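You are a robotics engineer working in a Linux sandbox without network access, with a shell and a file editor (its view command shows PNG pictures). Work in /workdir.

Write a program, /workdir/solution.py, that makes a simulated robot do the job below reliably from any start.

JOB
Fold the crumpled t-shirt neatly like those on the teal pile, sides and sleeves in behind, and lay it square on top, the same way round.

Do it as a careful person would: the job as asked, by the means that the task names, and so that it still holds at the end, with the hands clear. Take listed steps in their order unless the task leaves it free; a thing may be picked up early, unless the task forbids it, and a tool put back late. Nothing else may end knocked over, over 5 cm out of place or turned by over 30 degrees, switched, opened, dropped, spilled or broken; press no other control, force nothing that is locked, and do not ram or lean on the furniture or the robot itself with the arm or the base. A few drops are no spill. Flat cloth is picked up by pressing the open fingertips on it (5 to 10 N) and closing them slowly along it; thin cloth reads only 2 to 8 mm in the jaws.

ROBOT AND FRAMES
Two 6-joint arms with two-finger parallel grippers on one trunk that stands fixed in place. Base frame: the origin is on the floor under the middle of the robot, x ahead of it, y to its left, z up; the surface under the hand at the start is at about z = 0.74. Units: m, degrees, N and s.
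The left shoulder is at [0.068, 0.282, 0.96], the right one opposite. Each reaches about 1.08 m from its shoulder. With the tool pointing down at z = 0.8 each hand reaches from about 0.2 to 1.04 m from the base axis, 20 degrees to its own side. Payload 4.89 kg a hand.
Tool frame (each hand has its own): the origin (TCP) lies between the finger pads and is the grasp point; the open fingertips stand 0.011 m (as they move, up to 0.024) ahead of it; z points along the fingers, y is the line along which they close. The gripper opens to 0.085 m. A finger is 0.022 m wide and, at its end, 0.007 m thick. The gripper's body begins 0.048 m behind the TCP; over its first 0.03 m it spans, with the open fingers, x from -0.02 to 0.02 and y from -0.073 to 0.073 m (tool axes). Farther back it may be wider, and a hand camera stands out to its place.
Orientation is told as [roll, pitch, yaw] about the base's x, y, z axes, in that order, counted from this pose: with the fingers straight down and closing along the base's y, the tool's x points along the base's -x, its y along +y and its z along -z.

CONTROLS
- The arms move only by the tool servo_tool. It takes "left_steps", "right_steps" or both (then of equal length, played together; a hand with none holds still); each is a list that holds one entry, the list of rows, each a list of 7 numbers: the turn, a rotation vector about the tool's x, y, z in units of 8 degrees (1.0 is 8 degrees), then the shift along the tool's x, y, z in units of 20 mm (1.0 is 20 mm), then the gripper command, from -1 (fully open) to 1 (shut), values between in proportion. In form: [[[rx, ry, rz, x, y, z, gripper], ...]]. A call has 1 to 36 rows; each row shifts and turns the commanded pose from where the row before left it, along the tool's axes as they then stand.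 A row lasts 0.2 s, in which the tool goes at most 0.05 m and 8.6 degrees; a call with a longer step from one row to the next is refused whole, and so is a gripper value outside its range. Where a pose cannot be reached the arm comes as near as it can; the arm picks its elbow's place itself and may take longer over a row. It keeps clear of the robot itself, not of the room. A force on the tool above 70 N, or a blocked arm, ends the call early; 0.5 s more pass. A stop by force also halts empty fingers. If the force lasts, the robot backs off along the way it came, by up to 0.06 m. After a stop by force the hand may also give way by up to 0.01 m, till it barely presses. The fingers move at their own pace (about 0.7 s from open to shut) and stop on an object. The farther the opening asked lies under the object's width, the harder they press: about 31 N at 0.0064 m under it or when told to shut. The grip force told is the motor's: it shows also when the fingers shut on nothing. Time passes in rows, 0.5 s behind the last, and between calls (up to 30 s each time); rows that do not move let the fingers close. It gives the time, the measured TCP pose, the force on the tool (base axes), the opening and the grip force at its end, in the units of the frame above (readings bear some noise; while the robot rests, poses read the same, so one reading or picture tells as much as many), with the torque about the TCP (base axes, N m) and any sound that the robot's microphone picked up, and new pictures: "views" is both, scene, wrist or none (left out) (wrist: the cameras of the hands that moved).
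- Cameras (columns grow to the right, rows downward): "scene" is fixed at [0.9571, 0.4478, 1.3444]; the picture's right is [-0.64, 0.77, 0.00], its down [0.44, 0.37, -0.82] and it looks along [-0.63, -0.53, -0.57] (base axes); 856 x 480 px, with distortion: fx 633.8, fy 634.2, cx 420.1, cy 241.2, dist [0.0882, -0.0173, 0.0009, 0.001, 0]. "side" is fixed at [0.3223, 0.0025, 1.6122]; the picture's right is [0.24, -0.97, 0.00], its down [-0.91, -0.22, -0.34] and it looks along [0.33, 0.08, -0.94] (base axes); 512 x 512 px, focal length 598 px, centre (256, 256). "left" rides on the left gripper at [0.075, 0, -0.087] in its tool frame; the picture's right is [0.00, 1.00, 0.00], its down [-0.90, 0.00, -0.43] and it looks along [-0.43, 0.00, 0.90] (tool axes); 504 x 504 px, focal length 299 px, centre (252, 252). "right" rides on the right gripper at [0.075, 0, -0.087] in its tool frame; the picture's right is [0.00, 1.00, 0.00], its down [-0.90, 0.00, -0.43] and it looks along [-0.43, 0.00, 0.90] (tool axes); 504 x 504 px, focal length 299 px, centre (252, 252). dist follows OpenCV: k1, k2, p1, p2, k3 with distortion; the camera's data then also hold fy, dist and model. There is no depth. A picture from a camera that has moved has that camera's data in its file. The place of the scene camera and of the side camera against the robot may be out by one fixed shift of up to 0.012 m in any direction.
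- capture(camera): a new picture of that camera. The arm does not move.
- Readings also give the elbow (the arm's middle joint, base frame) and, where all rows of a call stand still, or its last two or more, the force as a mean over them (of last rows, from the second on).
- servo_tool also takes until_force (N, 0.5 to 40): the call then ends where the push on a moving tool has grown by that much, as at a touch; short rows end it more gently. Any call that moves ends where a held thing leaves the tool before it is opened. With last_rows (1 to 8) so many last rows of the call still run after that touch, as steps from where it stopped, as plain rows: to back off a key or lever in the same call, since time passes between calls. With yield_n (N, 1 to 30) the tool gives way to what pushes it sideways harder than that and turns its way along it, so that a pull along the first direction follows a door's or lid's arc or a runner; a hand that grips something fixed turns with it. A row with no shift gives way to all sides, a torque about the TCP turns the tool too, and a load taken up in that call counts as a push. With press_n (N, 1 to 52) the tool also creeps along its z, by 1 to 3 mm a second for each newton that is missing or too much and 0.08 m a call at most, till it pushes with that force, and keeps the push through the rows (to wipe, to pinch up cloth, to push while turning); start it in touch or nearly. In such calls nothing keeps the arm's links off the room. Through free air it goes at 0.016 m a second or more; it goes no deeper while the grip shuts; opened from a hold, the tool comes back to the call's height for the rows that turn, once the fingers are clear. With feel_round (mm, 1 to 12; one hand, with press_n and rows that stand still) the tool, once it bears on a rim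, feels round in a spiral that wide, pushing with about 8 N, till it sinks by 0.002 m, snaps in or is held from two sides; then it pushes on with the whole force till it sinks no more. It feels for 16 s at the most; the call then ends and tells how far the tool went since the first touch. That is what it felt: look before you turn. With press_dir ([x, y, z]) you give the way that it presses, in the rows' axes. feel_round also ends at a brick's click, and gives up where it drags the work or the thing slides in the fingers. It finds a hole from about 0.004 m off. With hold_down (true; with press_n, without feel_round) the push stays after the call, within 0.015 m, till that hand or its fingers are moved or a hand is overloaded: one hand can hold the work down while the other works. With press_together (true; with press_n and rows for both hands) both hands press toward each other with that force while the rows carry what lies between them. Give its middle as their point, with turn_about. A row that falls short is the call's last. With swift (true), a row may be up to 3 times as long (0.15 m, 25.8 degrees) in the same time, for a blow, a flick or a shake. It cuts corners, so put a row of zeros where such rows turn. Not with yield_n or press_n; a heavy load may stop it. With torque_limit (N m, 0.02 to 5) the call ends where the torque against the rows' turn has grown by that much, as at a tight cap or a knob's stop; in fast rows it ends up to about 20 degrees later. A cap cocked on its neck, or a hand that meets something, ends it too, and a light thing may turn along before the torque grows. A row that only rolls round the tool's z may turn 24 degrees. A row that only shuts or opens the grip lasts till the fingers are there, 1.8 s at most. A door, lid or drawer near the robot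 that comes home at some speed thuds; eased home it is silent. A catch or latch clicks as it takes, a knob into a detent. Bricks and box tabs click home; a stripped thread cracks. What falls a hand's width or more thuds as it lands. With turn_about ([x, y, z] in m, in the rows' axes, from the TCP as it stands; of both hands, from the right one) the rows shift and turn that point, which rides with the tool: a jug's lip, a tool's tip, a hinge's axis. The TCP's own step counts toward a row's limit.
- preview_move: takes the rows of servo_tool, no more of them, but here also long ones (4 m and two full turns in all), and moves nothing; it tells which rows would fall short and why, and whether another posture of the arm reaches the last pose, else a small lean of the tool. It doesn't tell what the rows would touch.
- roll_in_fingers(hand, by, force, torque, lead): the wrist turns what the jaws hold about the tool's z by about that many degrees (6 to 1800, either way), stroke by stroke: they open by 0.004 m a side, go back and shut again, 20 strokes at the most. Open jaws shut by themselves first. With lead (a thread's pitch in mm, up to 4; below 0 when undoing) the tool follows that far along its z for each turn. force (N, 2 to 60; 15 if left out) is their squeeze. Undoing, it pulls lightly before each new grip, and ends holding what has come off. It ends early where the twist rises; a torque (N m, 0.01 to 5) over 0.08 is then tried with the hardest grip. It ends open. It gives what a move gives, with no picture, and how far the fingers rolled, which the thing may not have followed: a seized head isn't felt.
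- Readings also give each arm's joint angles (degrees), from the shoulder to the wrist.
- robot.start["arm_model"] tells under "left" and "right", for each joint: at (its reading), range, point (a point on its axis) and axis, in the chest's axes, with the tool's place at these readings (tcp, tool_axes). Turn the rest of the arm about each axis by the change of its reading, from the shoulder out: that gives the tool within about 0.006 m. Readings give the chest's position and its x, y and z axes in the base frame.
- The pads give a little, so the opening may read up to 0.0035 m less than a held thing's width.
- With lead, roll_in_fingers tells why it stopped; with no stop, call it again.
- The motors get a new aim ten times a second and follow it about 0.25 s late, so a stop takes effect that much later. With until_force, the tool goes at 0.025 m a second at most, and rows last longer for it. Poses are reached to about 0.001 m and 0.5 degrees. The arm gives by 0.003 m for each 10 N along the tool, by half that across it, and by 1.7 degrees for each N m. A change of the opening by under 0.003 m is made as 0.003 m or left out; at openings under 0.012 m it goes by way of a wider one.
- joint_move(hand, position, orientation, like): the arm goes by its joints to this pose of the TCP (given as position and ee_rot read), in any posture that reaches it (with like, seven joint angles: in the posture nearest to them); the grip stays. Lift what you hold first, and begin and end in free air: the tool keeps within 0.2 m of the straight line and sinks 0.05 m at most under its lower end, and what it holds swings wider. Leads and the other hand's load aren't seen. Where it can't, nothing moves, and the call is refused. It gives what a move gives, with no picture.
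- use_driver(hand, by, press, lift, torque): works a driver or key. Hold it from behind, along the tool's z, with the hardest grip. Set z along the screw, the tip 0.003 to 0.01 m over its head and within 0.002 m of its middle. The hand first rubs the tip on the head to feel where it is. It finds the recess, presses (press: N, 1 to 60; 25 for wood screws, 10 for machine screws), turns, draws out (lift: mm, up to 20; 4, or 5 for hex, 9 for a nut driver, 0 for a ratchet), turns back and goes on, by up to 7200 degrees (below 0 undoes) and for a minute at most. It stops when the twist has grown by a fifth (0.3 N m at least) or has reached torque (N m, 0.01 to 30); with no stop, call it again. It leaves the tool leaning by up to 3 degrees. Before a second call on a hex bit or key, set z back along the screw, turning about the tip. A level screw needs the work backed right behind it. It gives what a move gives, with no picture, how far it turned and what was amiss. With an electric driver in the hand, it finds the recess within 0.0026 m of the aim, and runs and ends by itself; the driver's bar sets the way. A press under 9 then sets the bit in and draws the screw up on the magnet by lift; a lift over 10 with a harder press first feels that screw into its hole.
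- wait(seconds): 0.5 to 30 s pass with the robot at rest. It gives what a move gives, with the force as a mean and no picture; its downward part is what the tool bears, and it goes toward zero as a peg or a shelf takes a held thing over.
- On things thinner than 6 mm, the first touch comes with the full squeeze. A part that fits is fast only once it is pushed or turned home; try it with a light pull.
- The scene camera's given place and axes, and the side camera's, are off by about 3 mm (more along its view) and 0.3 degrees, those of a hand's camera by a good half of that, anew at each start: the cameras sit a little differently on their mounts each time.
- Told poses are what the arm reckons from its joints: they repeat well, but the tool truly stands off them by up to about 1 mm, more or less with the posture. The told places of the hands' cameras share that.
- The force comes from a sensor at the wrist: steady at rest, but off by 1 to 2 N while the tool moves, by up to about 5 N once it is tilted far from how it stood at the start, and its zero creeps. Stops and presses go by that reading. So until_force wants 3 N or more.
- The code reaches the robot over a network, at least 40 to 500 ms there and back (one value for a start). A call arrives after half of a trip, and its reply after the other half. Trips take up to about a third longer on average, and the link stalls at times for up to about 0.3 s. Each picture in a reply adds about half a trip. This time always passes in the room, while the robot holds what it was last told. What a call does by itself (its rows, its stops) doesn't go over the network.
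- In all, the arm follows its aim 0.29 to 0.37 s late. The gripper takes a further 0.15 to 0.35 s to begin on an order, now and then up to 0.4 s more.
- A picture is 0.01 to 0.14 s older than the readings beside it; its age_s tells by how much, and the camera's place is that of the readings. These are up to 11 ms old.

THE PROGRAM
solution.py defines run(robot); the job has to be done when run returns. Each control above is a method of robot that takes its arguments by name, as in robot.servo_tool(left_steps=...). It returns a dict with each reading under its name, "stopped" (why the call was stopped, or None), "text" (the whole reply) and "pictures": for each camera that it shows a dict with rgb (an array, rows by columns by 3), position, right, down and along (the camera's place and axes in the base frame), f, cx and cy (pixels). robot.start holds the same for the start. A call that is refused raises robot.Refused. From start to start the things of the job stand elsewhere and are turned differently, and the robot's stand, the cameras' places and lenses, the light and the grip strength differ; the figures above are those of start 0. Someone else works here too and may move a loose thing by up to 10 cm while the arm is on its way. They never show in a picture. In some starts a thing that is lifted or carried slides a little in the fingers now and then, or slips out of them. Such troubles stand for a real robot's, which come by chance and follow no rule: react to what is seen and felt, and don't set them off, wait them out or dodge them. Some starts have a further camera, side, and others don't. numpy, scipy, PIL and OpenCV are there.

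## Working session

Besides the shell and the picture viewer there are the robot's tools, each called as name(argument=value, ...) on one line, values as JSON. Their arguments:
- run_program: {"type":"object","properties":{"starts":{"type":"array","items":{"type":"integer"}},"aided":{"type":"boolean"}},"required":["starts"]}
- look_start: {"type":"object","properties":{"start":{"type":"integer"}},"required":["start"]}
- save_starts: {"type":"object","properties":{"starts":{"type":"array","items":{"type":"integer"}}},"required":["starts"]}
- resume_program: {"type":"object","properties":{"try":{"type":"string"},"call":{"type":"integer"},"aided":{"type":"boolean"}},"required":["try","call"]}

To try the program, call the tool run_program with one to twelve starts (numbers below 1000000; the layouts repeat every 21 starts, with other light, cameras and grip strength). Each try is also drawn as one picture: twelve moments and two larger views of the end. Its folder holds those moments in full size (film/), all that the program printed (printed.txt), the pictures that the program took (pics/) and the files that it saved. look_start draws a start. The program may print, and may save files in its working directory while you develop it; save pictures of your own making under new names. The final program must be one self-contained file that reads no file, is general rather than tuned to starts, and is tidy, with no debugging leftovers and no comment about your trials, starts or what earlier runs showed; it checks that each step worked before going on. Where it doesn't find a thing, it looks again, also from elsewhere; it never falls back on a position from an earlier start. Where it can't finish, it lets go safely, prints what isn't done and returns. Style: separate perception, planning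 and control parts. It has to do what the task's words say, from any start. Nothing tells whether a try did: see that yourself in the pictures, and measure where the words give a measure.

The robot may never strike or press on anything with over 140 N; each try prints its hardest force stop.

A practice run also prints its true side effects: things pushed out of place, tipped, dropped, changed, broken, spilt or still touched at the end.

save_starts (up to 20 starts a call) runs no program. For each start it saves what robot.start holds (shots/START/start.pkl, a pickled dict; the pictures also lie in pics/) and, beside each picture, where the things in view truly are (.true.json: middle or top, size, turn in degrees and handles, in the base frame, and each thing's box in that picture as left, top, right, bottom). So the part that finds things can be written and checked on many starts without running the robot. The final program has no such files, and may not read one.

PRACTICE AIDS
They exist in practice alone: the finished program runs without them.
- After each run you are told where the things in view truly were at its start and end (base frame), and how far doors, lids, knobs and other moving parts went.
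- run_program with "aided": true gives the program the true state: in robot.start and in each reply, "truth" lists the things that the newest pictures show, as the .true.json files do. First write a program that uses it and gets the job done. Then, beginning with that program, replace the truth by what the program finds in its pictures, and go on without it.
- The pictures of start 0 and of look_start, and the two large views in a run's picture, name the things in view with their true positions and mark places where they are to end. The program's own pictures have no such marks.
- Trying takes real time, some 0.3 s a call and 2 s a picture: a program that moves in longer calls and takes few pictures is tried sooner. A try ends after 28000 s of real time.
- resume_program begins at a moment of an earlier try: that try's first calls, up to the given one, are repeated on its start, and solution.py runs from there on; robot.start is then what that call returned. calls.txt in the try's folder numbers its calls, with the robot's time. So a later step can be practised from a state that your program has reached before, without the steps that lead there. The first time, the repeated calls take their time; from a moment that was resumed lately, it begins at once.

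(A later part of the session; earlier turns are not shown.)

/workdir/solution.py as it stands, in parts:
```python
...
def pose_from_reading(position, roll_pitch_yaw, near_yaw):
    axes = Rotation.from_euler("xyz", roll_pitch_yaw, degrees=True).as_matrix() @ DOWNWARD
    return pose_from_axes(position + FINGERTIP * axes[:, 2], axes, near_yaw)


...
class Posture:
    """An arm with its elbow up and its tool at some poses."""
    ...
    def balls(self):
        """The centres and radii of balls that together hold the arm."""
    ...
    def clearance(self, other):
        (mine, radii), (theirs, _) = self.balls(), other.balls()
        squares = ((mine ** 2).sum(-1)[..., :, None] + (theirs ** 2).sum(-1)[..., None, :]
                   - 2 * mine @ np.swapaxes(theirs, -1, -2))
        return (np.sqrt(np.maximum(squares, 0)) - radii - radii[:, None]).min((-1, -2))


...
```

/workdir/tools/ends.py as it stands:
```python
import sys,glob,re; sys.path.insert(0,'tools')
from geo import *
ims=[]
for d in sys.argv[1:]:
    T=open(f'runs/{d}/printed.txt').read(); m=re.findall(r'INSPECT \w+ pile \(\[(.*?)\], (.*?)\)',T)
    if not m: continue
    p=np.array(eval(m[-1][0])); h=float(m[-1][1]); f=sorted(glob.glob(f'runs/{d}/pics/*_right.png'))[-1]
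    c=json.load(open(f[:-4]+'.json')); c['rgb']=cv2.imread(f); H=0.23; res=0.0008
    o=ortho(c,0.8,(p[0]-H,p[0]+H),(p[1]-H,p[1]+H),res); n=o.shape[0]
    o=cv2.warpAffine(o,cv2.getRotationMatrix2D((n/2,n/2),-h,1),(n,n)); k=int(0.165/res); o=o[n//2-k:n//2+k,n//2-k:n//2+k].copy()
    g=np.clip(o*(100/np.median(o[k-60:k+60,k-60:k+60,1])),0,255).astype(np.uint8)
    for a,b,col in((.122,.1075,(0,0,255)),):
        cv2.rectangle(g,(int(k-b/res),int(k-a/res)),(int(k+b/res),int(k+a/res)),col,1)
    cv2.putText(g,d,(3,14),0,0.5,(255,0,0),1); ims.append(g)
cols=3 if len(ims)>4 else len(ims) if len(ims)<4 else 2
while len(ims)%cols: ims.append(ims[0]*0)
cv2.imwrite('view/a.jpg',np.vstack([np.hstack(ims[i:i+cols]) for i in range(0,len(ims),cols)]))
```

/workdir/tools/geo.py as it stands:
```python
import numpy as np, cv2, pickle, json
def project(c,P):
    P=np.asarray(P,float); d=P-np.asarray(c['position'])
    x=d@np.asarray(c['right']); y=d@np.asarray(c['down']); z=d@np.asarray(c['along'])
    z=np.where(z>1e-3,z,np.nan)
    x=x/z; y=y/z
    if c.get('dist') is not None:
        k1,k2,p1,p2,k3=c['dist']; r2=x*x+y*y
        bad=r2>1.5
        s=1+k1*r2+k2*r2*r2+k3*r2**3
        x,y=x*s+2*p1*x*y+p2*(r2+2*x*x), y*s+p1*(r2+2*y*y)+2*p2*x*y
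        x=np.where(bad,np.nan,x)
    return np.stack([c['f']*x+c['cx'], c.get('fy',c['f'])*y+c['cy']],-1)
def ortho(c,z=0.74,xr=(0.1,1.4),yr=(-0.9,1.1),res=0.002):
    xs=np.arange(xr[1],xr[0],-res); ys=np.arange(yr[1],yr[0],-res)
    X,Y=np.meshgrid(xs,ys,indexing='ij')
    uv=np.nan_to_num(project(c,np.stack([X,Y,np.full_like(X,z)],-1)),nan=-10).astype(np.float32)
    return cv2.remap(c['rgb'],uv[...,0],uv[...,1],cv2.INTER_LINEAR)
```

```bash
cd /workdir && for s in 17 2; do echo "=== $s"; grep -v '^\[' runs/026_start$s/printed.txt | cut -c1-230; done; python3 tools/ends.py 026_start6 026_start8 026_start13 026_start20
```

```text
=== 17
ROOM 0.530 1.292 0.932
SHIRT area 0.034 whole True mark None hem None corners [[0.718, 0.332], [0.782, 0.528]] pile ([0.697, 0.048], -4.0)
STEP shake_out 
ROOM 0.530 1.292 0.932
SHIRT area 0.13 whole True mark None hem ([0.603, 0.424], -5.9) corners [[0.586, 0.26], [0.618, 0.586]] pile ([0.697, 0.048], -4.0)
STEP spread 
SHIRT area 0.113 whole True mark ([0.812, 0.412], -10.5) hem None corners [[0.564, 0.3], [0.612, 0.604]] pile ([0.697, 0.048], -4.0)
  OUTLINE collar 0.106 length 0.233 spread True | left print 0.201 hem 0.160 min 0.162 out 0.006 tucked False | right print 0.196 hem 0.144 min 0.143 out 0.025 tucked False
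STEP tuck_right 
PLAN ([0.6, 0.288], 25.0)
SHIRT area 0.132 whole True mark ([0.93, 0.438], 29.0) hem None corners [[0.642, 0.2], [0.53, 0.44]] pile ([0.697, 0.048], -4.0)
  OUTLINE collar 0.110 length 0.364 spread True | left print 0.237 hem 0.176 min 0.188 out 0.037 tucked False | right print 0.092 hem 0.060 min 0.064 out 0.008 tucked False
STEP shake_out 
ROOM 0.530 1.292 0.932
SHIRT area 0.107 whole True mark None hem ([0.664, 0.338], 4.9) corners [[0.678, 0.174], [0.65, 0.502]] pile ([0.697, 0.048], -4.0)
STEP spread 
SHIRT area 0.109 whole True mark ([0.796, 0.434], -10.0) hem ([0.588, 0.452], -8.6) corners [[0.564, 0.294], [0.612, 0.61]] pile ([0.697, 0.048], -4.0)
  OUTLINE collar 0.110 length 0.211 spread True | left print 0.196 hem 0.140 min 0.144 out 0.007 tucked False | right print 0.203 hem 0.175 min 0.175 out 0.019 tucked False
STEP tuck_right 
PLAN ([0.6, 0.288], 25.0)
SHIRT area 0.134 whole True mark ([0.926, 0.45], 27.0) hem None corners [[0.642, 0.206], [0.53, 0.452]] pile ([0.697, 0.048], -4.0)
  OUTLINE collar 0.110 length 0.363 spread True | left print 0.221 hem 0.164 min 0.178 out 0.039 tucked False | right print 0.104 hem 0.086 min 0.086 out 0.003 tucked True
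STEP tuck_left 
SHIRT area 0.099 whole True mark ([0.922, 0.466], 25.0) hem None corners [[0.634, 0.22], [0.552, 0.402]] pile ([0.697, 0.048], -4.0)
  OUTLINE collar 0.107 length 0.366 spread True | left print 0.105 hem 0.107 min 0.103 out 0.003 tucked True | right print 0.110 hem 0.104 min 0.103 out 0.001 tucked True
STEP draw_nearer draw 0.18
Not done: the t-shirt does not lie folded on the pile.
......................................................................................................................................................................................................................................
=== 2
ROOM 0.372 1.044 0.626
SHIRT area 0.034 whole True mark None hem None corners [[0.422, -0.054], [0.444, 0.112]] pile ([0.51, -0.363], 20.0)
STEP shake_out 
ROOM 0.372 1.044 0.626
SHIRT area 0.135 whole True mark None hem ([0.399, 0.065], 1.7) corners [[0.404, -0.104], [0.394, 0.234]] pile ([0.51, -0.363], 20.0)
STEP spread 
SHIRT area 0.165 whole True mark ([0.746, 0.074], 0.0) hem ([0.39, 0.079], 0.0) corners [[0.39, -0.084], [0.39, 0.242]] pile ([0.51, -0.363], 20.0)
  OUTLINE collar 0.120 length 0.356 spread True | left print 0.204 hem 0.165 min 0.172 out 0.012 tucked False | right print 0.193 hem 0.152 min 0.152 out 0.012 tucked False
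STEP tuck_right 
PLAN ([0.452, -0.07], 30.0)
SHIRT area 0.137 whole True mark ([0.768, 0.108], 31.0) hem None corners [[0.5, -0.158], [0.37, 0.082]] pile ([0.51, -0.363], 20.0)
  OUTLINE collar 0.119 length 0.365 spread True | left print 0.236 hem 0.161 min 0.184 out 0.036 tucked False | right print 0.096 hem 0.088 min 0.089 out 0.002 tucked True
STEP tuck_left 
SHIRT area 0.091 whole True mark ([0.764, 0.122], 31.0) hem None corners [[0.498, -0.148], [0.404, 0.016]] pile ([0.51, -0.363], 20.0)
  OUTLINE collar 0.112 length 0.367 spread True | left print 0.101 hem 0.096 min 0.096 out 0.003 tucked True | right print 0.094 hem 0.096 min 0.093 out 0.002 tucked True
STEP stack 
HOVER ([0.506, -0.361], 20.5)
HOVER None
A step did not work: the left hand fell short.
SHIRT area 0.035 whole True mark None hem None corners [[0.724, 0.086], [0.688, 0.226]] pile ([0.51, -0.363], 20.0)
STEP shake_out 
ROOM 0.372 1.044 0.626
SHIRT area 0.055 whole True mark None hem None corners [[0.524, -0.054], [0.7, 0.23]] pile ([0.51, -0.363], 20.0)
STEP shake_out 
ROOM 0.372 1.044 0.626
SHIRT area 0.061 whole True mark None hem None corners [[0.422, -0.038], [0.464, 0.062]] pile ([0.51, -0.363], 20.0)
STEP shake_out 
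Not done: the t-shirt does not lie folded on the pile.
......................................................................................................................................................................................................................................
```

View /workdir/view/a.jpg

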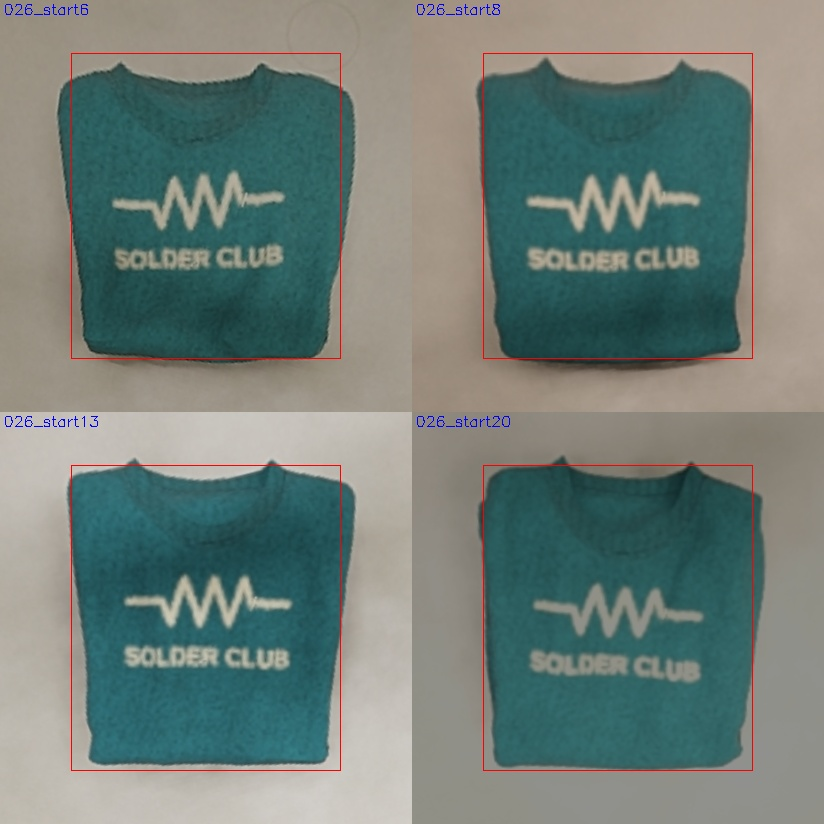

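```bash
cd /workdir && grep '^\[' runs/026_start2/printed.txt | sed -n '38,75p' | cut -c1-330; ls runs/026_start2/pics | head -80
```

```text
[38] work/tuck_left t=151.8 real=913 l [0.761, 0.221, 0.776] [0, 0, 32] F0 g3.2 | r [0.426, 0.014, 0.776] [0, 0, 32] F2 g3.6 
[39] work/tuck_left/release t=154.5 real=929 l [0.749, 0.243, 0.845] [0, 0, 32] F1 g20.4 | r [0.413, 0.034, 0.846] [0, 0, 32] F1 g20.4 
[40] work/look/look t=158.0 real=933 l [0.587, 0.042, 1.306] [0, -2, 0] F2 g84.8 | r [0.585, -0.364, 1.175] [0, 10, 0] F2 g85.2 
[41] work/stack/grasp t=163.0 real=939 l [0.624, 0.106, 0.868] [0, 0, -59] F1 g80.0 | r [0.688, 0.004, 0.868] [0, 0, 121] F1 g80.4 
[42] work/stack/grasp/pinch t=164.8 real=943 l [0.623, 0.106, 0.768] [0, 0, -59] F1 g80.0 | r [0.687, 0.003, 0.769] [0, 0, 121] F1 g80.4 
[43] work/stack/grasp/pinch/press t=169.9 real=995 l [0.624, 0.105, 0.769] [0, 0, -58] F6 g7.6 | r [0.687, 0.003, 0.769] [0, 0, 121] F7 g8.4 
[44] work/stack t=176.4 real=1071 l [0.607, -0.255, 1.059] [4, -11, -70] F4 g6.8 | r [0.655, -0.378, 1.056] [0, 0, 110] F2 g8.4 
[45] work/stack t=181.1 real=1121 l [0.429, -0.326, 0.85] [34, 0, -70] F4 g6.8 | r [0.476, -0.45, 0.846] [-3, -14, 110] F3 g8.0  REACH row 16 (row 16: the arm would meet the other arm; short by 0.014 m and 2.0 degrees)
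[46] work/put_down/release t=183.8 real=1142 l [0.429, -0.326, 0.85] [34, 0, -70] F4 g6.8 | r [0.476, -0.449, 0.914] [-3, -14, 110] F1 g35.2 
[47] work/put_down/lay_aside/trail t=194.5 real=1241 l [0.436, -0.085, 1.363] [-6, 0, 40] F2 g6.8 | r [0.481, -0.36, 1.126] [0, 0, 0] F0 g35.2 
[48] work/put_down/lay_aside/trail t=199.3 real=1282 l [0.859, 0.264, 0.794] [0, 0, 40] F1 g6.8 | r [0.48, -0.36, 1.125] [0, 0, 0] F1 g35.2 
[49] work/put_down/lay_aside/release t=202.2 real=1305 l [0.859, 0.264, 0.864] [0, 0, 40] F1 g34.8 | r [0.48, -0.361, 1.125] [0, 0, 0] F1 g35.2 
[50] work/put_down/let_go t=203.2 real=1310 l [0.859, 0.264, 0.864] [0, 0, 40] F2 g34.8 | r [0.48, -0.361, 1.125] [0, 0, 0] F1 g35.2 
[51] work/put_down/let_go t=205.9 real=1312 l [0.858, 0.264, 0.925] [0, 0, 40] F2 g39.6 | r [0.48, -0.36, 1.125] [0, 0, 0] F1 g40.0 
[52] work/put_down/let_go t=208.9 real=1316 l [0.48, 0.36, 1.124] [0, 0, 0] F2 g39.6 | r [0.48, -0.36, 1.125] [0, 0, 0] F1 g40.0 
[53] work/put_down/let_go t=210.0 real=1317 l [0.48, 0.36, 1.124] [0, 0, 0] F2 g39.6 | r [0.479, -0.36, 1.125] [0, 0, 0] F1 g40.0 
[54] work/put_down/let_go t=211.1 real=1318 l [0.479, 0.36, 1.125] [0, 0, 0] F2 g39.6 | r [0.48, -0.36, 1.125] [0, 0, 0] F1 g40.0 
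[55] work/look/look t=214.0 real=1322 l [0.561, 0.02, 1.304] [0, 3, 0] F2 g85.2 | r [0.585, -0.362, 1.174] [0, 10, 0] F1 g85.2 
[56] work/look/look t=216.3 real=1325 l [0.643, 0.174, 1.365] [0, -7, 0] F2 g85.2 | r [0.584, -0.363, 1.175] [0, 10, 0] F1 g85.2 
[57] work/shake_out/grasp_corner/grasp t=220.1 real=1328 l [0.743, 0.096, 0.868] [0, 0, 36] F0 g40.4 | r [0.481, -0.36, 1.126] [0, 0, 0] F1 g40.0 
[58] work/shake_out/grasp_corner/grasp/pinch t=221.8 real=1333 l [0.742, 0.095, 0.769] [0, 0, 37] F1 g40.4 | r [0.481, -0.36, 1.126] [0, 0, 0] F1 g40.0 
[59] work/shake_out/grasp_corner/grasp/pinch/press t=226.1 real=1358 l [0.742, 0.095, 0.77] [0, 0, 36] F6 g4.4 | r [0.481, -0.36, 1.126] [0, 0, 0] F1 g40.0 
[60] work/shake_out/trail t=236.5 real=1417 l [0.457, -0.08, 1.298] [0, 0, -140] F2 g3.6 | r [0.48, -0.36, 1.124] [0, 0, 0] F1 g40.0 
[61] work/shake_out/trail t=240.6 real=1438 l [0.859, 0.264, 0.794] [0, 0, -140] F1 g3.6 | r [0.48, -0.36, 1.126] [0, 0, 0] F1 g40.0 
[62] work/shake_out/glance t=243.5 real=1452 l [0.859, 0.264, 0.794] [0, 0, -140] F1 g3.6 | r [0.538, 0.02, 1.304] [0, 2, 0] F0 g85.2 
[63] work/shake_out/release t=246.5 real=1460 l [0.859, 0.264, 0.864] [0, 0, -140] F1 g34.8 | r [0.538, 0.02, 1.304] [0, 2, 0] F1 g85.2 
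[64] work/look/look t=251.4 real=1463 l [0.561, 0.02, 1.305] [0, 3, 0] F1 g85.2 | r [0.586, -0.364, 1.175] [0, 9, 0] F1 g85.2 
[65] work/look/look t=253.4 real=1465 l [0.581, 0.113, 1.365] [0, -4, 0] F2 g85.2 | r [0.584, -0.364, 1.175] [0, 10, 0] F1 g85.2 
[66] work/shake_out/grasp_corner/grasp t=257.3 real=1468 l [0.541, -0.046, 0.868] [0, 0, 23] F1 g40.0 | r [0.48, -0.36, 1.126] [0, 0, 0] F2 g40.0 
[67] work/shake_out/grasp_corner/grasp/pinch t=259.1 real=1471 l [0.542, -0.046, 0.768] [0, 0, 23] F1 g40.0 | r [0.48, -0.36, 1.126] [0, 0, 0] F2 g40.0 
[68] work/shake_out/grasp_corner/grasp/pinch/press t=262.9 real=1488 l [0.543, -0.046, 0.766] [0, 0, 24] F6 g3.6 | r [0.48, -0.36, 1.126] [0, 0, 0] F2 g40.0 
[69] work/shake_out/trail t=272.9 real=1550 l [0.507, -0.03, 1.234] [0, 0, -140] F2 g3.2 | r [0.481, -0.36, 1.126] [0, 0, 0] F1 g40.0 
[70] work/shake_out/trail t=276.5 real=1584 l [0.86, 0.266, 0.795] [0, 0, -140] F1 g3.2 | r [0.479, -0.36, 1.124] [0, 0, 0] F1 g40.0 
[71] work/shake_out/glance t=279.6 real=1601 l [0.859, 0.266, 0.794] [0, 0, -140] F1 g3.2 | r [0.542, 0.02, 1.305] [0, 2, 0] F1 g85.2 
[72] work/shake_out/grasp_corner/grasp t=283.4 real=1621 l [0.859, 0.266, 0.794] [0, 0, -140] F1 g3.2 | r [0.565, -0.059, 0.867] [0, 0, 96] F1 g40.0 
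[73] work/shake_out/grasp_corner/grasp/pinch t=285.0 real=1631 l [0.859, 0.266, 0.794] [0, 0, -140] F1 g3.2 | r [0.566, -0.06, 0.769] [0, 0, 96] F1 g40.0 
[74] work/shake_out/grasp_corner/grasp/pinch/press t=288.3 real=1651 l [0.859, 0.266, 0.794] [0, 0, -140] F1 g3.2 | r [0.567, -0.059, 0.768] [-1, 0, 96] F5 g4.0 
[75] work/shake_out/hang_between_corners t=296.7 real=1714 l [0.392, 0.291, 1.245] [0, 0, -90] F2 g3.2 | r [0.396, -0.133, 1.244] [0, 0, 90] F1 g4.0 
000_left.json
000_left.png
000_right.json
000_right.png
000_scene.json
000_scene.png
000_side.json
000_side.png
001_left.json
001_left.png
001_right.json
001_right.png
002_left.json
002_left.png
002_right.json
002_right.png
004_left.json
004_left.png
004_right.json
004_right.png
011_right.json
011_right.png
012_right.json
012_right.png
023_right.json
023_right.png
026_left.json
026_left.png
026_right.json
026_right.png
028_left.json
028_left.png
028_right.json
028_right.png
039_left.json
039_left.png
039_right.json
039_right.png
041_left.json
041_left.png
041_right.json
041_right.png
049_left.json
049_left.png
049_right.json
049_right.png
051_left.json
051_left.png
051_right.json
051_right.png
057_left.json
057_left.png
057_right.json
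057_right.png
059_left.json
059_left.png
059_right.json
059_right.png
063_left.json
063_left.png
063_right.json
063_right.png
077_left.json
077_left.png
077_right.json
077_right.png
078_left.json
078_left.png
078_right.json
078_right.png
079_left.json
079_left.png
079_right.json
079_right.png
086_right.json
086_right.png
088_left.json
088_left.png
088_right.json
088_right.png
```

View /workdir/runs/026_start2/film.png

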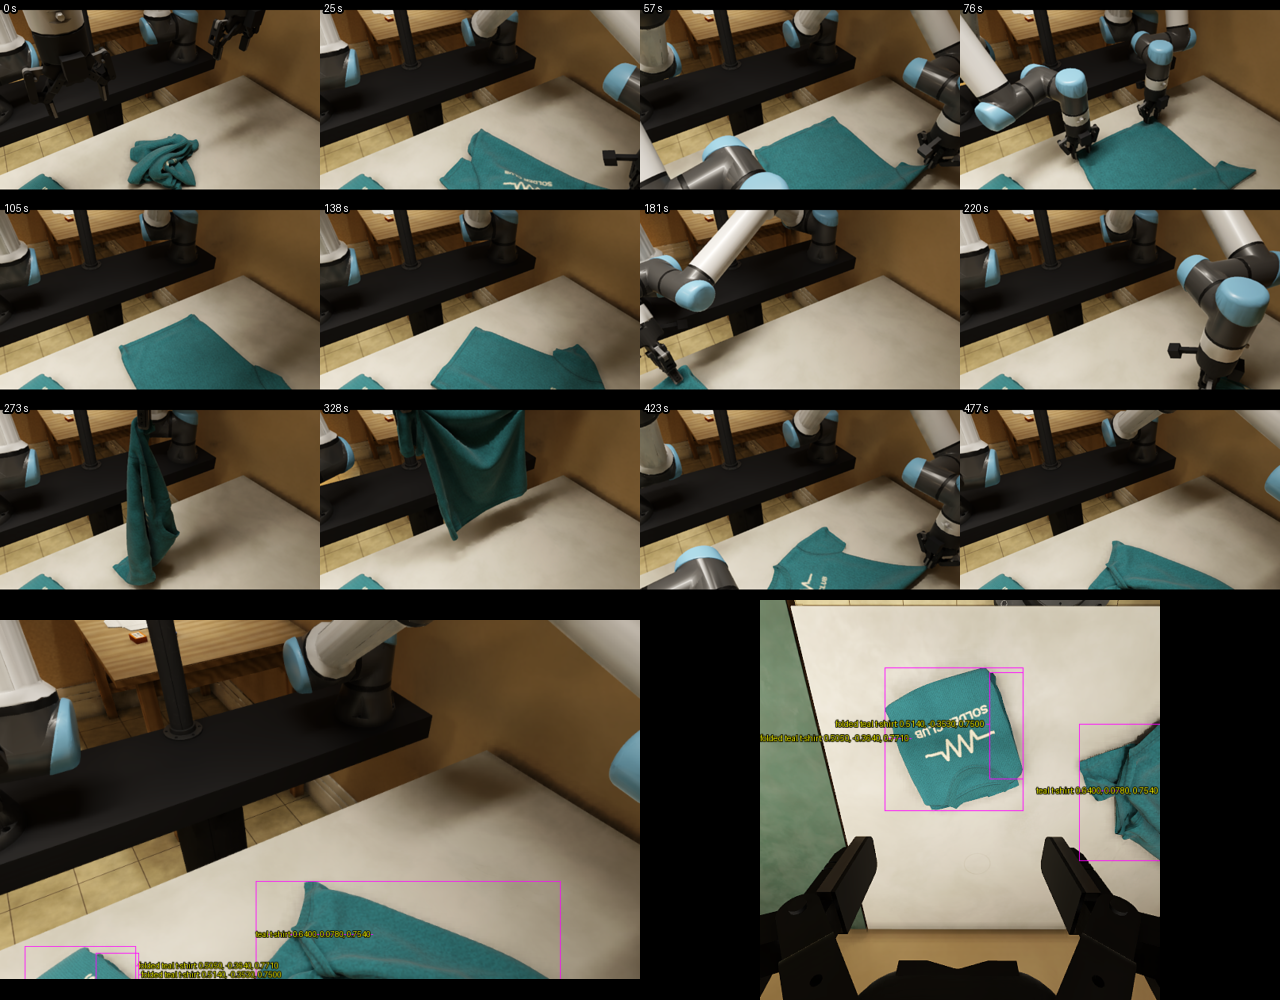

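```bash
cd /workdir && grep '^\[' runs/026_start2/printed.txt | sed -n '76,120p' | cut -c1-230; ls runs/026_start2/pics | grep png | tail -42 | tr '\n' ' '; cat tools/orth.py; cat runs/026_start2/calls.txt | sed -n '55,80p' | cut -c1-100
```

```text
[76] work/shake_out/hang_between_corners/stretch t=300.8 real=1739 l [0.392, 0.29, 1.245] [0, 0, -90] F4 g3.2 | r [0.395, -0.207, 1.245] [0, 0, 90] F3 g4.0 stopped in row 17 (right hand): the force on the tool changed by as much a
[77] work/shake_out/hang_between_corners t=306.4 real=1772 l [0.731, 0.323, 0.794] [0, 0, -90] F3 g3.2 | r [0.733, -0.164, 0.794] [0, 0, 90] F2 g4.0 
[78] work/shake_out/release t=309.0 real=1799 l [0.731, 0.323, 0.794] [0, 0, -90] F1 g3.2 | r [0.733, -0.165, 0.864] [0, 0, 90] F1 g34.8 
[79] work/shake_out/glance t=312.7 real=1845 l [0.731, 0.323, 0.794] [0, 0, -90] F2 g3.2 | r [0.523, 0.049, 1.306] [2, 1, 0] F1 g85.2 
[80] work/shake_out/grasp_corner/grasp t=315.9 real=1886 l [0.731, 0.323, 0.794] [0, 0, -90] F2 g3.2 | r [0.534, -0.009, 0.868] [0, 0, 4] F1 g40.4 
[81] work/shake_out/grasp_corner/grasp/pinch t=317.6 real=1903 l [0.731, 0.323, 0.794] [0, 0, -90] F1 g3.2 | r [0.535, -0.008, 0.768] [0, 0, 4] F2 g40.8 
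[82] work/shake_out/grasp_corner/grasp/pinch/press t=321.4 real=1936 l [0.731, 0.323, 0.794] [0, 0, -90] F1 g3.2 | r [0.536, -0.008, 0.767] [0, 0, 4] F7 g3.2 
[83] work/shake_out/hang_between_corners t=328.4 real=1989 l [0.394, 0.267, 1.246] [0, 0, -90] F2 g3.2 | r [0.394, -0.107, 1.243] [0, 0, 90] F1 g3.2 
[84] work/shake_out/hang_between_corners/stretch t=331.6 real=2004 l [0.394, 0.266, 1.246] [0, 0, -90] F3 g3.2 | r [0.393, -0.156, 1.243] [0, 0, 90] F3 g3.2 stopped in row 12 (right hand): the force on the tool changed by as much 
[85] work/shake_out/hang_between_corners t=337.1 real=2037 l [0.732, 0.285, 0.794] [0, 0, -90] F2 g3.2 | r [0.733, -0.124, 0.795] [0, 0, 90] F1 g3.2 
[86] work/shake_out/release t=340.4 real=2053 l [0.732, 0.286, 0.794] [0, 0, -90] F2 g3.2 | r [0.732, -0.124, 0.865] [0, 0, 90] F1 g35.2 
[87] work/shake_out/glance t=344.1 real=2071 l [0.732, 0.286, 0.794] [0, 0, -90] F1 g3.2 | r [0.523, 0.05, 1.306] [2, 1, 0] F1 g85.2 
[88] work/shake_out/lay_aside/trail t=354.9 real=2132 l [0.641, 0.081, 1.078] [0, 0, -140] F2 g3.2 | r [0.48, -0.36, 1.124] [0, 0, 0] F1 g85.2 
[89] work/shake_out/lay_aside/trail t=357.5 real=2152 l [0.861, 0.265, 0.796] [0, 0, -140] F2 g3.2 | r [0.48, -0.36, 1.125] [0, 0, 0] F1 g85.2 
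[90] work/shake_out/lay_aside/release t=360.4 real=2161 l [0.861, 0.264, 0.865] [0, 0, -140] F2 g35.2 | r [0.48, -0.36, 1.125] [0, 0, 0] F1 g85.2 
[91] work/look/look t=365.3 real=2165 l [0.56, 0.02, 1.304] [0, 3, 0] F2 g85.2 | r [0.585, -0.364, 1.175] [0, 10, 0] F1 g85.2 
[92] work/look/look t=367.4 real=2167 l [0.561, 0.098, 1.365] [0, -1, 0] F2 g85.2 | r [0.584, -0.363, 1.175] [0, 10, 0] F1 g85.2 
[93] work/shake_out/grasp_corner/grasp t=371.4 real=2170 l [0.438, -0.028, 0.868] [0, 0, 30] F2 g40.0 | r [0.48, -0.361, 1.125] [0, 0, 0] F1 g40.0 
[94] work/shake_out/grasp_corner/grasp/pinch t=373.1 real=2174 l [0.438, -0.029, 0.768] [0, 0, 30] F2 g40.0 | r [0.48, -0.361, 1.125] [0, 0, 0] F1 g40.0 
[95] work/shake_out/grasp_corner/grasp/pinch/press t=376.6 real=2190 l [0.439, -0.028, 0.766] [0, 0, 30] F7 g2.8 | r [0.48, -0.361, 1.125] [0, 0, 0] F1 g40.0 
[96] work/shake_out/trail t=386.9 real=2237 l [0.482, -0.054, 1.266] [0, 0, -140] F2 g2.8 | r [0.48, -0.36, 1.125] [0, 0, 0] F1 g40.0 
[97] work/shake_out/trail t=390.7 real=2257 l [0.86, 0.265, 0.796] [0, 0, -140] F2 g2.8 | r [0.479, -0.36, 1.125] [0, 0, 0] F1 g40.0 
[98] work/shake_out/glance t=393.8 real=2273 l [0.86, 0.265, 0.795] [0, 0, -140] F2 g2.8 | r [0.537, 0.02, 1.305] [0, 1, 0] F1 g85.2 
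[99] work/shake_out/grasp_corner/grasp t=397.2 real=2290 l [0.86, 0.265, 0.795] [0, 0, -140] F2 g2.8 | r [0.5, -0.11, 0.868] [0, 0, 71] F1 g40.0 
[100] work/shake_out/grasp_corner/grasp/pinch t=398.9 real=2299 l [0.86, 0.265, 0.795] [0, 0, -140] F3 g2.8 | r [0.498, -0.11, 0.768] [0, 0, 71] F1 g40.0 
[101] work/shake_out/grasp_corner/grasp/pinch/press t=401.9 real=2316 l [0.86, 0.265, 0.795] [0, 0, -140] F3 g2.8 | r [0.499, -0.11, 0.767] [0, 0, 71] F7 g3.6 
[102] work/shake_out/hang_between_corners t=409.8 real=2359 l [0.393, 0.294, 1.246] [0, 0, -90] F2 g2.4 | r [0.392, -0.136, 1.244] [0, 0, 90] F1 g3.6 
[103] work/shake_out/hang_between_corners/stretch t=417.3 real=2393 l [0.393, 0.293, 1.246] [0, 0, -90] F4 g2.4 | r [0.393, -0.295, 1.242] [0, 0, 90] F2 g3.6 stopped in row 34 (right hand): the force on the tool changed by as much
[104] work/shake_out/hang_between_corners t=422.9 real=2426 l [0.731, 0.33, 0.795] [0, 0, -90] F3 g2.8 | r [0.731, -0.247, 0.795] [0, 0, 90] F2 g3.6 
[105] work/shake_out/release t=425.5 real=2440 l [0.731, 0.33, 0.795] [0, 0, -90] F2 g2.8 | r [0.731, -0.247, 0.865] [0, 0, 90] F1 g34.8 
[106] work/shake_out/glance t=429.2 real=2460 l [0.731, 0.33, 0.795] [0, 0, -90] F2 g2.8 | r [0.52, 0.049, 1.304] [2, 1, 0] F1 g85.2 
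[107] work/shake_out/grasp_corner/grasp t=432.6 real=2477 l [0.731, 0.33, 0.795] [0, 0, -90] F2 g2.8 | r [0.444, 0.151, 0.867] [0, 0, -10] F2 g40.4 
[108] work/shake_out/grasp_corner/grasp/pinch t=434.2 real=2483 l [0.731, 0.33, 0.795] [0, 0, -90] F2 g2.8 | r [0.445, 0.151, 0.769] [0, 0, -10] F1 g40.4 
[109] work/shake_out/grasp_corner/grasp/pinch/press t=437.7 real=2503 l [0.731, 0.33, 0.795] [0, 0, -90] F2 g2.8 | r [0.445, 0.151, 0.767] [0, 0, -10] F6 g3.6 
[110] work/shake_out/hang_between_corners t=445.4 real=2556 l [0.393, 0.246, 1.245] [0, 0, -90] F2 g2.8 | r [0.393, -0.083, 1.243] [0, 0, 90] F1 g3.6 
[111] work/shake_out/hang_between_corners/stretch t=449.0 real=2576 l [0.393, 0.245, 1.245] [0, 0, -90] F3 g2.8 | r [0.394, -0.143, 1.243] [0, 0, 90] F2 g3.6 stopped in row 15 (right hand): the force on the tool changed by as much
[112] work/shake_out/hang_between_corners t=454.6 real=2610 l [0.731, 0.269, 0.794] [0, 0, -90] F2 g2.8 | r [0.731, -0.107, 0.794] [0, 0, 90] F1 g3.6 
[113] work/shake_out/release t=457.2 real=2628 l [0.732, 0.269, 0.794] [0, 0, -90] F1 g2.8 | r [0.731, -0.107, 0.864] [0, 0, 90] F1 g35.6 
[114] work/shake_out/glance t=460.7 real=2651 l [0.732, 0.269, 0.794] [0, 0, -90] F2 g2.8 | r [0.522, 0.047, 1.306] [2, 1, 0] F1 g85.2 
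[115] work/shake_out/lay_aside/trail t=470.9 real=2703 l [0.641, 0.08, 1.076] [0, 0, -140] F1 g2.8 | r [0.479, -0.36, 1.125] [0, 0, 0] F1 g85.2 
[116] work/shake_out/lay_aside/trail t=473.6 real=2718 l [0.86, 0.264, 0.794] [0, 0, -140] F2 g2.8 | r [0.48, -0.36, 1.125] [0, 0, 0] F1 g85.2 
[117] work/shake_out/lay_aside/release t=476.5 real=2725 l [0.86, 0.264, 0.864] [0, 0, -140] F3 g34.8 | r [0.48, -0.36, 1.125] [0, 0, 0] F1 g85.2 
039_right.png 041_left.png 041_right.png 049_left.png 049_right.png 051_left.png 051_right.png 057_left.png 057_right.png 059_left.png 059_right.png 063_left.png 063_right.png 077_left.png 077_right.png 078_left.png 078_right.png 079_left.png 079_right.png 086_right.png 088_left.png 088_right.png 090_left.png 090_right.png 091_left.png 091_right.png 097_right.png 098_right.png 107_right.png 108_right.png 116_right.png 121_left.png 121_right.png 122_left.png 122_right.png 123_left.png 123_right.png 129_right.png 130_right.png 139_right.png 140_right.png 148_right.png import sys; sys.path.insert(0,'tools')
from geo import *
# orth.py out x0 x1 y0 y1 res cols pics...
out=sys.argv[1]; x0,x1,y0,y1,res=map(float,sys.argv[2:7]); cols=int(sys.argv[7]); ims=[]
for f in sys.argv[8:]:
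    c=json.load(open(f[:-4]+'.json')); c['rgb']=cv2.imread(f)
    o=ortho(c,0.743,(x0,x1),(y0,y1),res)
    for x in np.arange(np.ceil(x0*10)/10,x1,0.1):
        r=int((x1-x)/res); cv2.line(o,(0,r),(12,r),(0,0,255),1); cv2.putText(o,f'{x:.1f}',(14,r+4),0,0.4,(0,0,255),1)
        for y in np.arange(np.ceil(y0*10)/10,y1,0.1): cv2.circle(o,(int((y1-y)/res),r),1,(0,0,255),-1)
    for y in np.arange(np.ceil(y0*10)/10,y1,0.1):
        r=int((y1-y)/res); cv2.putText(o,f'{y:.1f}',(r-10,12),0,0.4,(0,0,255),1)
    cv2.putText(o,f.split('/')[-1][:-4],(40,30),0,0.5,(255,0,0),1)
    ims.append(o)
while len(ims)%cols: ims.append(ims[0]*0)
cv2.imwrite(out,np.vstack([np.hstack(ims[i:i+cols]) for i in range(0,len(ims),cols)]),[cv2.IMWRITE_JPEG_QUALITY,90])
55 214.0 s servo_tool
56 216.3 s servo_tool
57 220.1 s servo_tool
58 221.8 s servo_tool
59 226.1 s servo_tool
60 236.5 s servo_tool
61 240.6 s servo_tool
62 243.5 s servo_tool
63 246.5 s servo_tool
64 251.4 s servo_tool
65 253.4 s servo_tool
66 257.3 s servo_tool
67 259.1 s servo_tool
68 262.9 s servo_tool
69 272.9 s servo_tool
70 276.5 s servo_tool
71 279.6 s servo_tool
72 283.4 s servo_tool
73 285.0 s servo_tool
74 288.3 s servo_tool
75 296.7 s servo_tool
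76 300.8 s servo_tool
77 306.4 s servo_tool
78 309.0 s servo_tool
79 312.7 s servo_tool
80 315.9 s servo_tool
```

```bash
cd /workdir && P=runs/026_start2/pics; python3 tools/orth.py view/a.jpg 0.28 0.98 -0.35 0.45 0.002 4 $P/078_left.png $P/086_right.png $P/090_left.png $P/097_right.png $P/107_right.png $P/116_right.png $P/122_left.png $P/129_right.png $P/139_right.png $P/148_right.png
```

```text
(no output)
```

View /workdir/view/a.jpg

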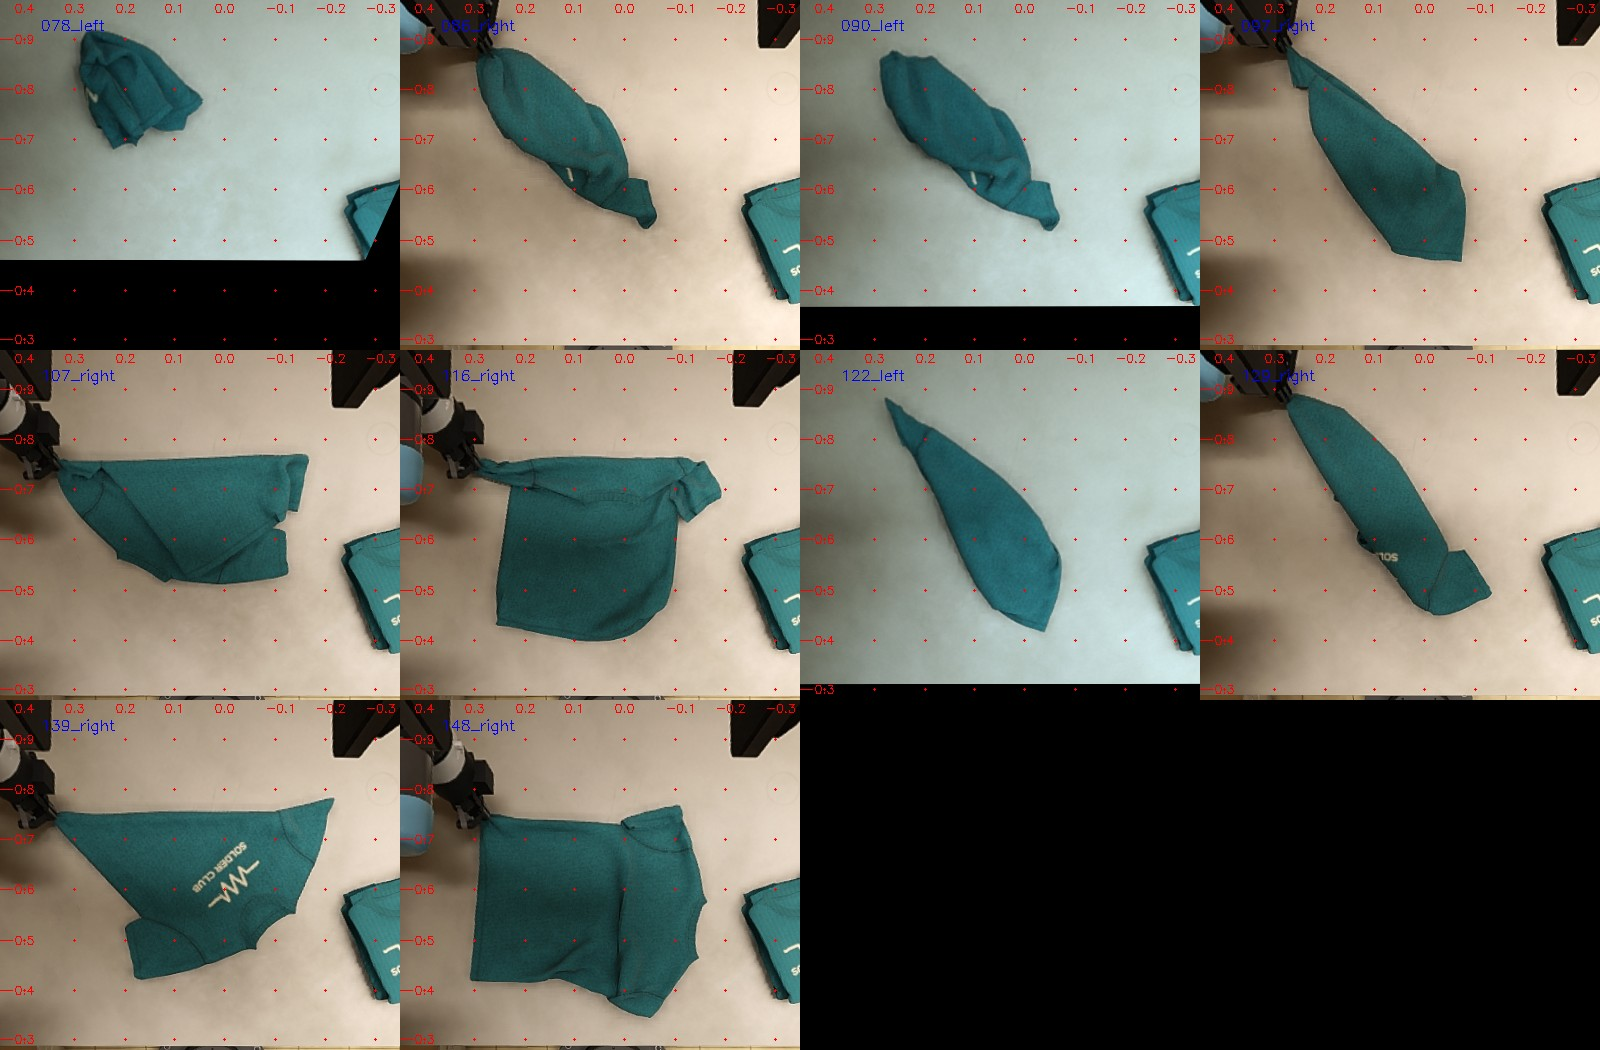

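```bash
cd /workdir && python3 - <<'E'
import re,glob,numpy as np
for f in sorted(glob.glob('runs/01[4-9]_*/printed.txt')+glob.glob('runs/02*/printed.txt')):
    out=[]
    for l in open(f):
        if 'hang_between_corners/stretch' in l or ('spread/stretch' in l):
            m=re.findall(r'[lr] \[([^\]]*)\]',l); a,b=[np.array(eval(x)) for x in m[:2]]
            out.append(('H' if 'hang' in l else 's')+'%.3f'%np.linalg.norm(a-b))
        if l.startswith('STEP'): out.append(l.split()[1][:7])
    if out: print(f.split('/')[1],*out)
E
grep -h "work/stack" runs/017_start2/printed.txt | cut -c1-200; grep -h -i "meet\|short" runs/026_*/printed.txt | cut -c1-300
```

```text
014_start0 H0.500 H0.309
014_start11 H0.510 s0.288
014_start2 H0.515 H0.431
014_start6 H0.519 H0.560 H0.521 H0.306
014_start7 H0.543 H0.501
014_start8 H0.508 H0.311
016_start0 shake_o H0.405 H0.431 shake_o H0.541 H0.397 shake_o H0.486 H0.361 spread H0.302 tuck_ri tuck_le stack
016_start11 shake_o H0.499 spread H0.291 tuck_ri tuck_le stack
016_start2 shake_o H0.517 spread H0.301 tuck_ri tuck_le stack
016_start6 shake_o H0.520 spread H0.317 tuck_ri tuck_le stack
016_start7 shake_o H0.504 spread H0.304 tuck_ri tuck_le stack
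016_start8 shake_o H0.505 spread H0.300 tuck_ri tuck_le stack
017_start13 shake_o H0.522 spread H0.315 tuck_ri tuck_le stack
017_start17 shake_o H0.521 spread H0.315 tuck_ri tuck_le tuck_le tuck_le shake_o H0.508 spread H0.307 tuck_ri
017_start2 shake_o H0.497 spread H0.292 tuck_ri tuck_le stack
017_start4 shake_o H0.534 spread H0.329 tuck_ri tuck_le stack
017_start6 shake_o H0.517 spread H0.315 tuck_ri shake_o H0.496 spread H0.306 tuck_ri shake_o H0.487 spread H0.308 tuck_ri
017_start8 shake_o H0.512 spread H0.314 tuck_ri tuck_le stack
026_start13 shake_o H0.518 spread H0.307 tuck_ri tuck_le draw_ne stack
026_start17 shake_o H0.534 spread H0.308 tuck_ri shake_o H0.499 spread H0.304 tuck_ri tuck_le draw_ne
026_start2 shake_o H0.535 spread H0.307 tuck_ri tuck_le stack shake_o shake_o H0.497 H0.422 shake_o H0.588 H0.388
026_start20 shake_o H0.529 spread H0.295 tuck_ri tuck_le stack
026_start6 shake_o H0.523 spread H0.317 tuck_ri tuck_le draw_ne stack
026_start8 shake_o H0.529 spread H0.298 tuck_ri tuck_le draw_ne stack
[41] work/stack/grasp t=157.2 real=936 l [0.624, 0.127, 0.868] [0, 0, -63] F1 g50.4 | r [0.699, -0.018, 0.868] [0, -8, 117] F1 g50.4 
[42] work/stack/grasp/pinch t=159.0 real=941 l [0.624, 0.129, 0.769] [0, 0, -63] F1 g50.4 | r [0.699, -0.018, 0.77] [0, -8, 117] F1 g50.4 
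[43] work/stack/grasp/pinch/press t=169.2 real=1051 l [0.625, 0.128, 0.768] [0, 0, -63] F6 g6.4 | r [0.699, -0.018, 0.769] [0, -8, 117] F6 g5.6 
[44] work/stack t=174.9 real=1109 l [0.606, -0.241, 1.063] [2, -6, -70] F2 g6.4 | r [0.663, -0.397, 1.065] [0, -8, 110] F1 g5.6 
[45] work/stack t=180.0 real=1160 l [0.383, -0.324, 0.824] [20, 0, -70] F3 g6.4 | r [0.44, -0.478, 0.822] [-15, -10, 113] F1 g5.6 
[46] work/stack/release t=182.8 real=1191 l [0.358, -0.332, 0.894] [8, 0, -70] F2 g22.4 | r [0.411, -0.488, 0.892] [-15, -10, 113] F0 g21.6 
[47] work/stack t=187.4 real=1198 l [0.477, 0.361, 1.125] [0, 0, 0] F2 g85.2 | r [0.586, -0.364, 1.174] [0, 10, 0] F1 g85.2 
[45] work/stack t=181.1 real=1121 l [0.429, -0.326, 0.85] [34, 0, -70] F4 g6.8 | r [0.476, -0.45, 0.846] [-3, -14, 110] F3 g8.0  REACH row 16 (row 16: the arm would meet the other arm; short by 0.014 m and 2.0 degrees)
A step did not work: the left hand fell short.
```

```bash
cd /workdir && cat tools/p1.py; grep -l -i "preview" runs/*/printed.txt runs/*/calls.txt | head; cat > tools/t17.py <<'E'
exec(open('solution.py').read())
l=pose_from_reading(np.array([0.429,-0.326,0.85]),[34,0,-70],-70); r=pose_from_reading(np.array([0.476,-0.45,0.846]),[-3,-14,110],110)
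print(l,r)
A,B=Posture('left',l),Posture('right',r)
print('clear',A.clearance(B))
(m,ra),(t,_)=A.balls(),B.balls()
D=np.linalg.norm(m[:,None]-t[None],axis=-1)-ra[:,None]-ra
for k in np.argsort(D.ravel())[:6]:
    i,j=np.unravel_index(k,D.shape); print(i,j,D[i,j].round(3),m[i].round(3),t[j].round(3))
for n,P in (('l',A),('r',B)): print(n,'wrist',P.wrist.round(3),'knuckle',P.knuckle.round(3),'fe',P.forearm_end.round(3),'radius',P.radius,'stretch',P.stretch)
E
python3 tools/t17.py; python3 tools/fake.py -v 2 | grep -E "stack|LOW" | cut -c1-200
```

```text
import pickle,time
def run(robot):
    rng=np.random.default_rng(int(abs(robot.start['left_position'][0])*1e4)); room=Room(); arms=Arms(robot,room); out=[]; t0=time.time()
    def rows(h,path):
        path=np.vstack([arms.at(h),path]); axes=tool_axes(path); back=axes[:-1].transpose(0,2,1)
        turns=Rotation.from_matrix(back@axes[1:]).as_rotvec(degrees=True)
        shifts=np.einsum("nij,nj->ni",back,np.diff(path[:,:3]-FINGERTIP*axes[...,2],axis=0))
        return [np.column_stack([turns/8,shifts/0.02,np.full(len(turns),0.1)]).tolist()]
    while time.time()-t0<200 and len(out)<500:
        def lean(): return unit(rng.uniform(0,360))*rng.choice([0,0,15,30,45])
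        L=pose((rng.uniform(.45,1.05),rng.uniform(-.15,.6)),rng.choice([.75,.78,.9,1.0,1.1,1.25]),rng.choice([0,0,-90,90,45]),lean())
        R=pose((rng.uniform(.35,L[0]+.05),0),rng.choice([.75,.78,.9,1.0,1.1,1.25]),rng.choice([0,0,90,45]),lean())
        if room.slack('left',L)<0.01: continue
        ys=L[1]-0.42+0.018*np.arange(34)
        P=np.array([shifted(R,(0,y)) for y in ys]); ok=room.slack('right',P)>0.01
        if not ok[0]: continue
        n=len(ok) if ok.all() else int(np.argmin(ok))
        if n<12: continue
        P=np.vstack([pose((.5,-.45),1.0),P[:n]])
        try: r=robot.preview_move(left_steps=rows('left',[arms.at('left')]+[L]*n),right_steps=rows('right',P))
        except robot.Refused as e: print('ref',e); continue
        out.append((L,P,r['text']))
        if len(out)<8: print(r['text'][:500])
    pickle.dump(out,open('prev.pkl','wb')); print(len(out),time.time()-t0)
runs/013_start0/printed.txt
runs/013_start0/calls.txt
runs/015_start0/calls.txt
runs/015_start1/calls.txt
runs/015_start3/calls.txt
[  0.44213674  -0.32121862   0.82927406 -70.          31.94954911
  11.62868487] [  0.47516377  -0.44387698   0.82177585 109.63156341  -1.93656453
  14.1799102 ]
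clear 0.028200854738375455
16 14 0.028 [ 0.288 -0.377  1.073] [ 0.373 -0.448  1.1  ]
14 0 0.029 [ 0.246 -0.257  1.042] [ 0.139 -0.306  1.087]
13 0 0.031 [ 0.276 -0.274  1.044] [ 0.139 -0.306  1.087]
16 13 0.04 [ 0.288 -0.377  1.073] [ 0.388 -0.478  1.096]
17 14 0.042 [ 0.323 -0.365  1.017] [ 0.373 -0.448  1.1  ]
20 20 0.043 [ 0.432 -0.325  0.845] [ 0.476 -0.448  0.84 ]
l wrist [ 0.302 -0.372  1.051] knuckle [ 0.258 -0.282  1.044] fe [ 0.373 -0.227  1.044] radius 0.8283709372158319 stretch 0.7236809209379159
r wrist [ 0.484 -0.509  1.08 ] knuckle [ 0.398 -0.461  1.096] fe [ 0.336 -0.573  1.096] radius 0.433388467840171 stretch 0.34339625631106413
STEP stack 
[41] work/stack/grasp t=119.7 real=25 l [0.61, 0.112, 0.868] [0, 0, -58] F0 g80.0 | r [0.673, 0.01, 0.868] [0, 0, 122] F0 g80.0 
[42] work/stack/grasp/pinch t=121.0 real=25 l [0.61, 0.112, 0.768] [0, 0, -58] F0 g80.0 | r [0.673, 0.01, 0.768] [0, 0, 122] F0 g80.0 
[43] work/stack/grasp/pinch/press t=122.9 real=25 l [0.61, 0.112, 0.768] [0, 0, -58] F0 g7.0 | r [0.673, 0.01, 0.768] [0, 0, 122] F0 g7.0 
[44] work/stack t=129.2 real=25 l [0.599, -0.254, 1.061] [2, -6, -70] F0 g7.0 | r [0.644, -0.374, 1.061] [0, 0, 110] F0 g7.0 
[45] work/stack t=133.7 real=25 l [0.375, -0.326, 0.816] [46, -27, -82] F0 g7.0 | r [0.426, -0.456, 0.823] [-29, -5, 111] F0 g7.0 
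[46] work/stack/release t=136.8 real=25 l [0.346, -0.332, 0.884] [51, -37, -88] F0 g22.0 | r [0.413, -0.48, 0.885] [-12, -56, 116] F0 g22.0 
[47] work/stack/inspect t=141.1 real=26 l [0.48, 0.36, 1.125] [0, 0, 0] F0 g85.0 | r [0.574, -0.359, 1.175] [0, 10, 0] F0 g85.0 
```

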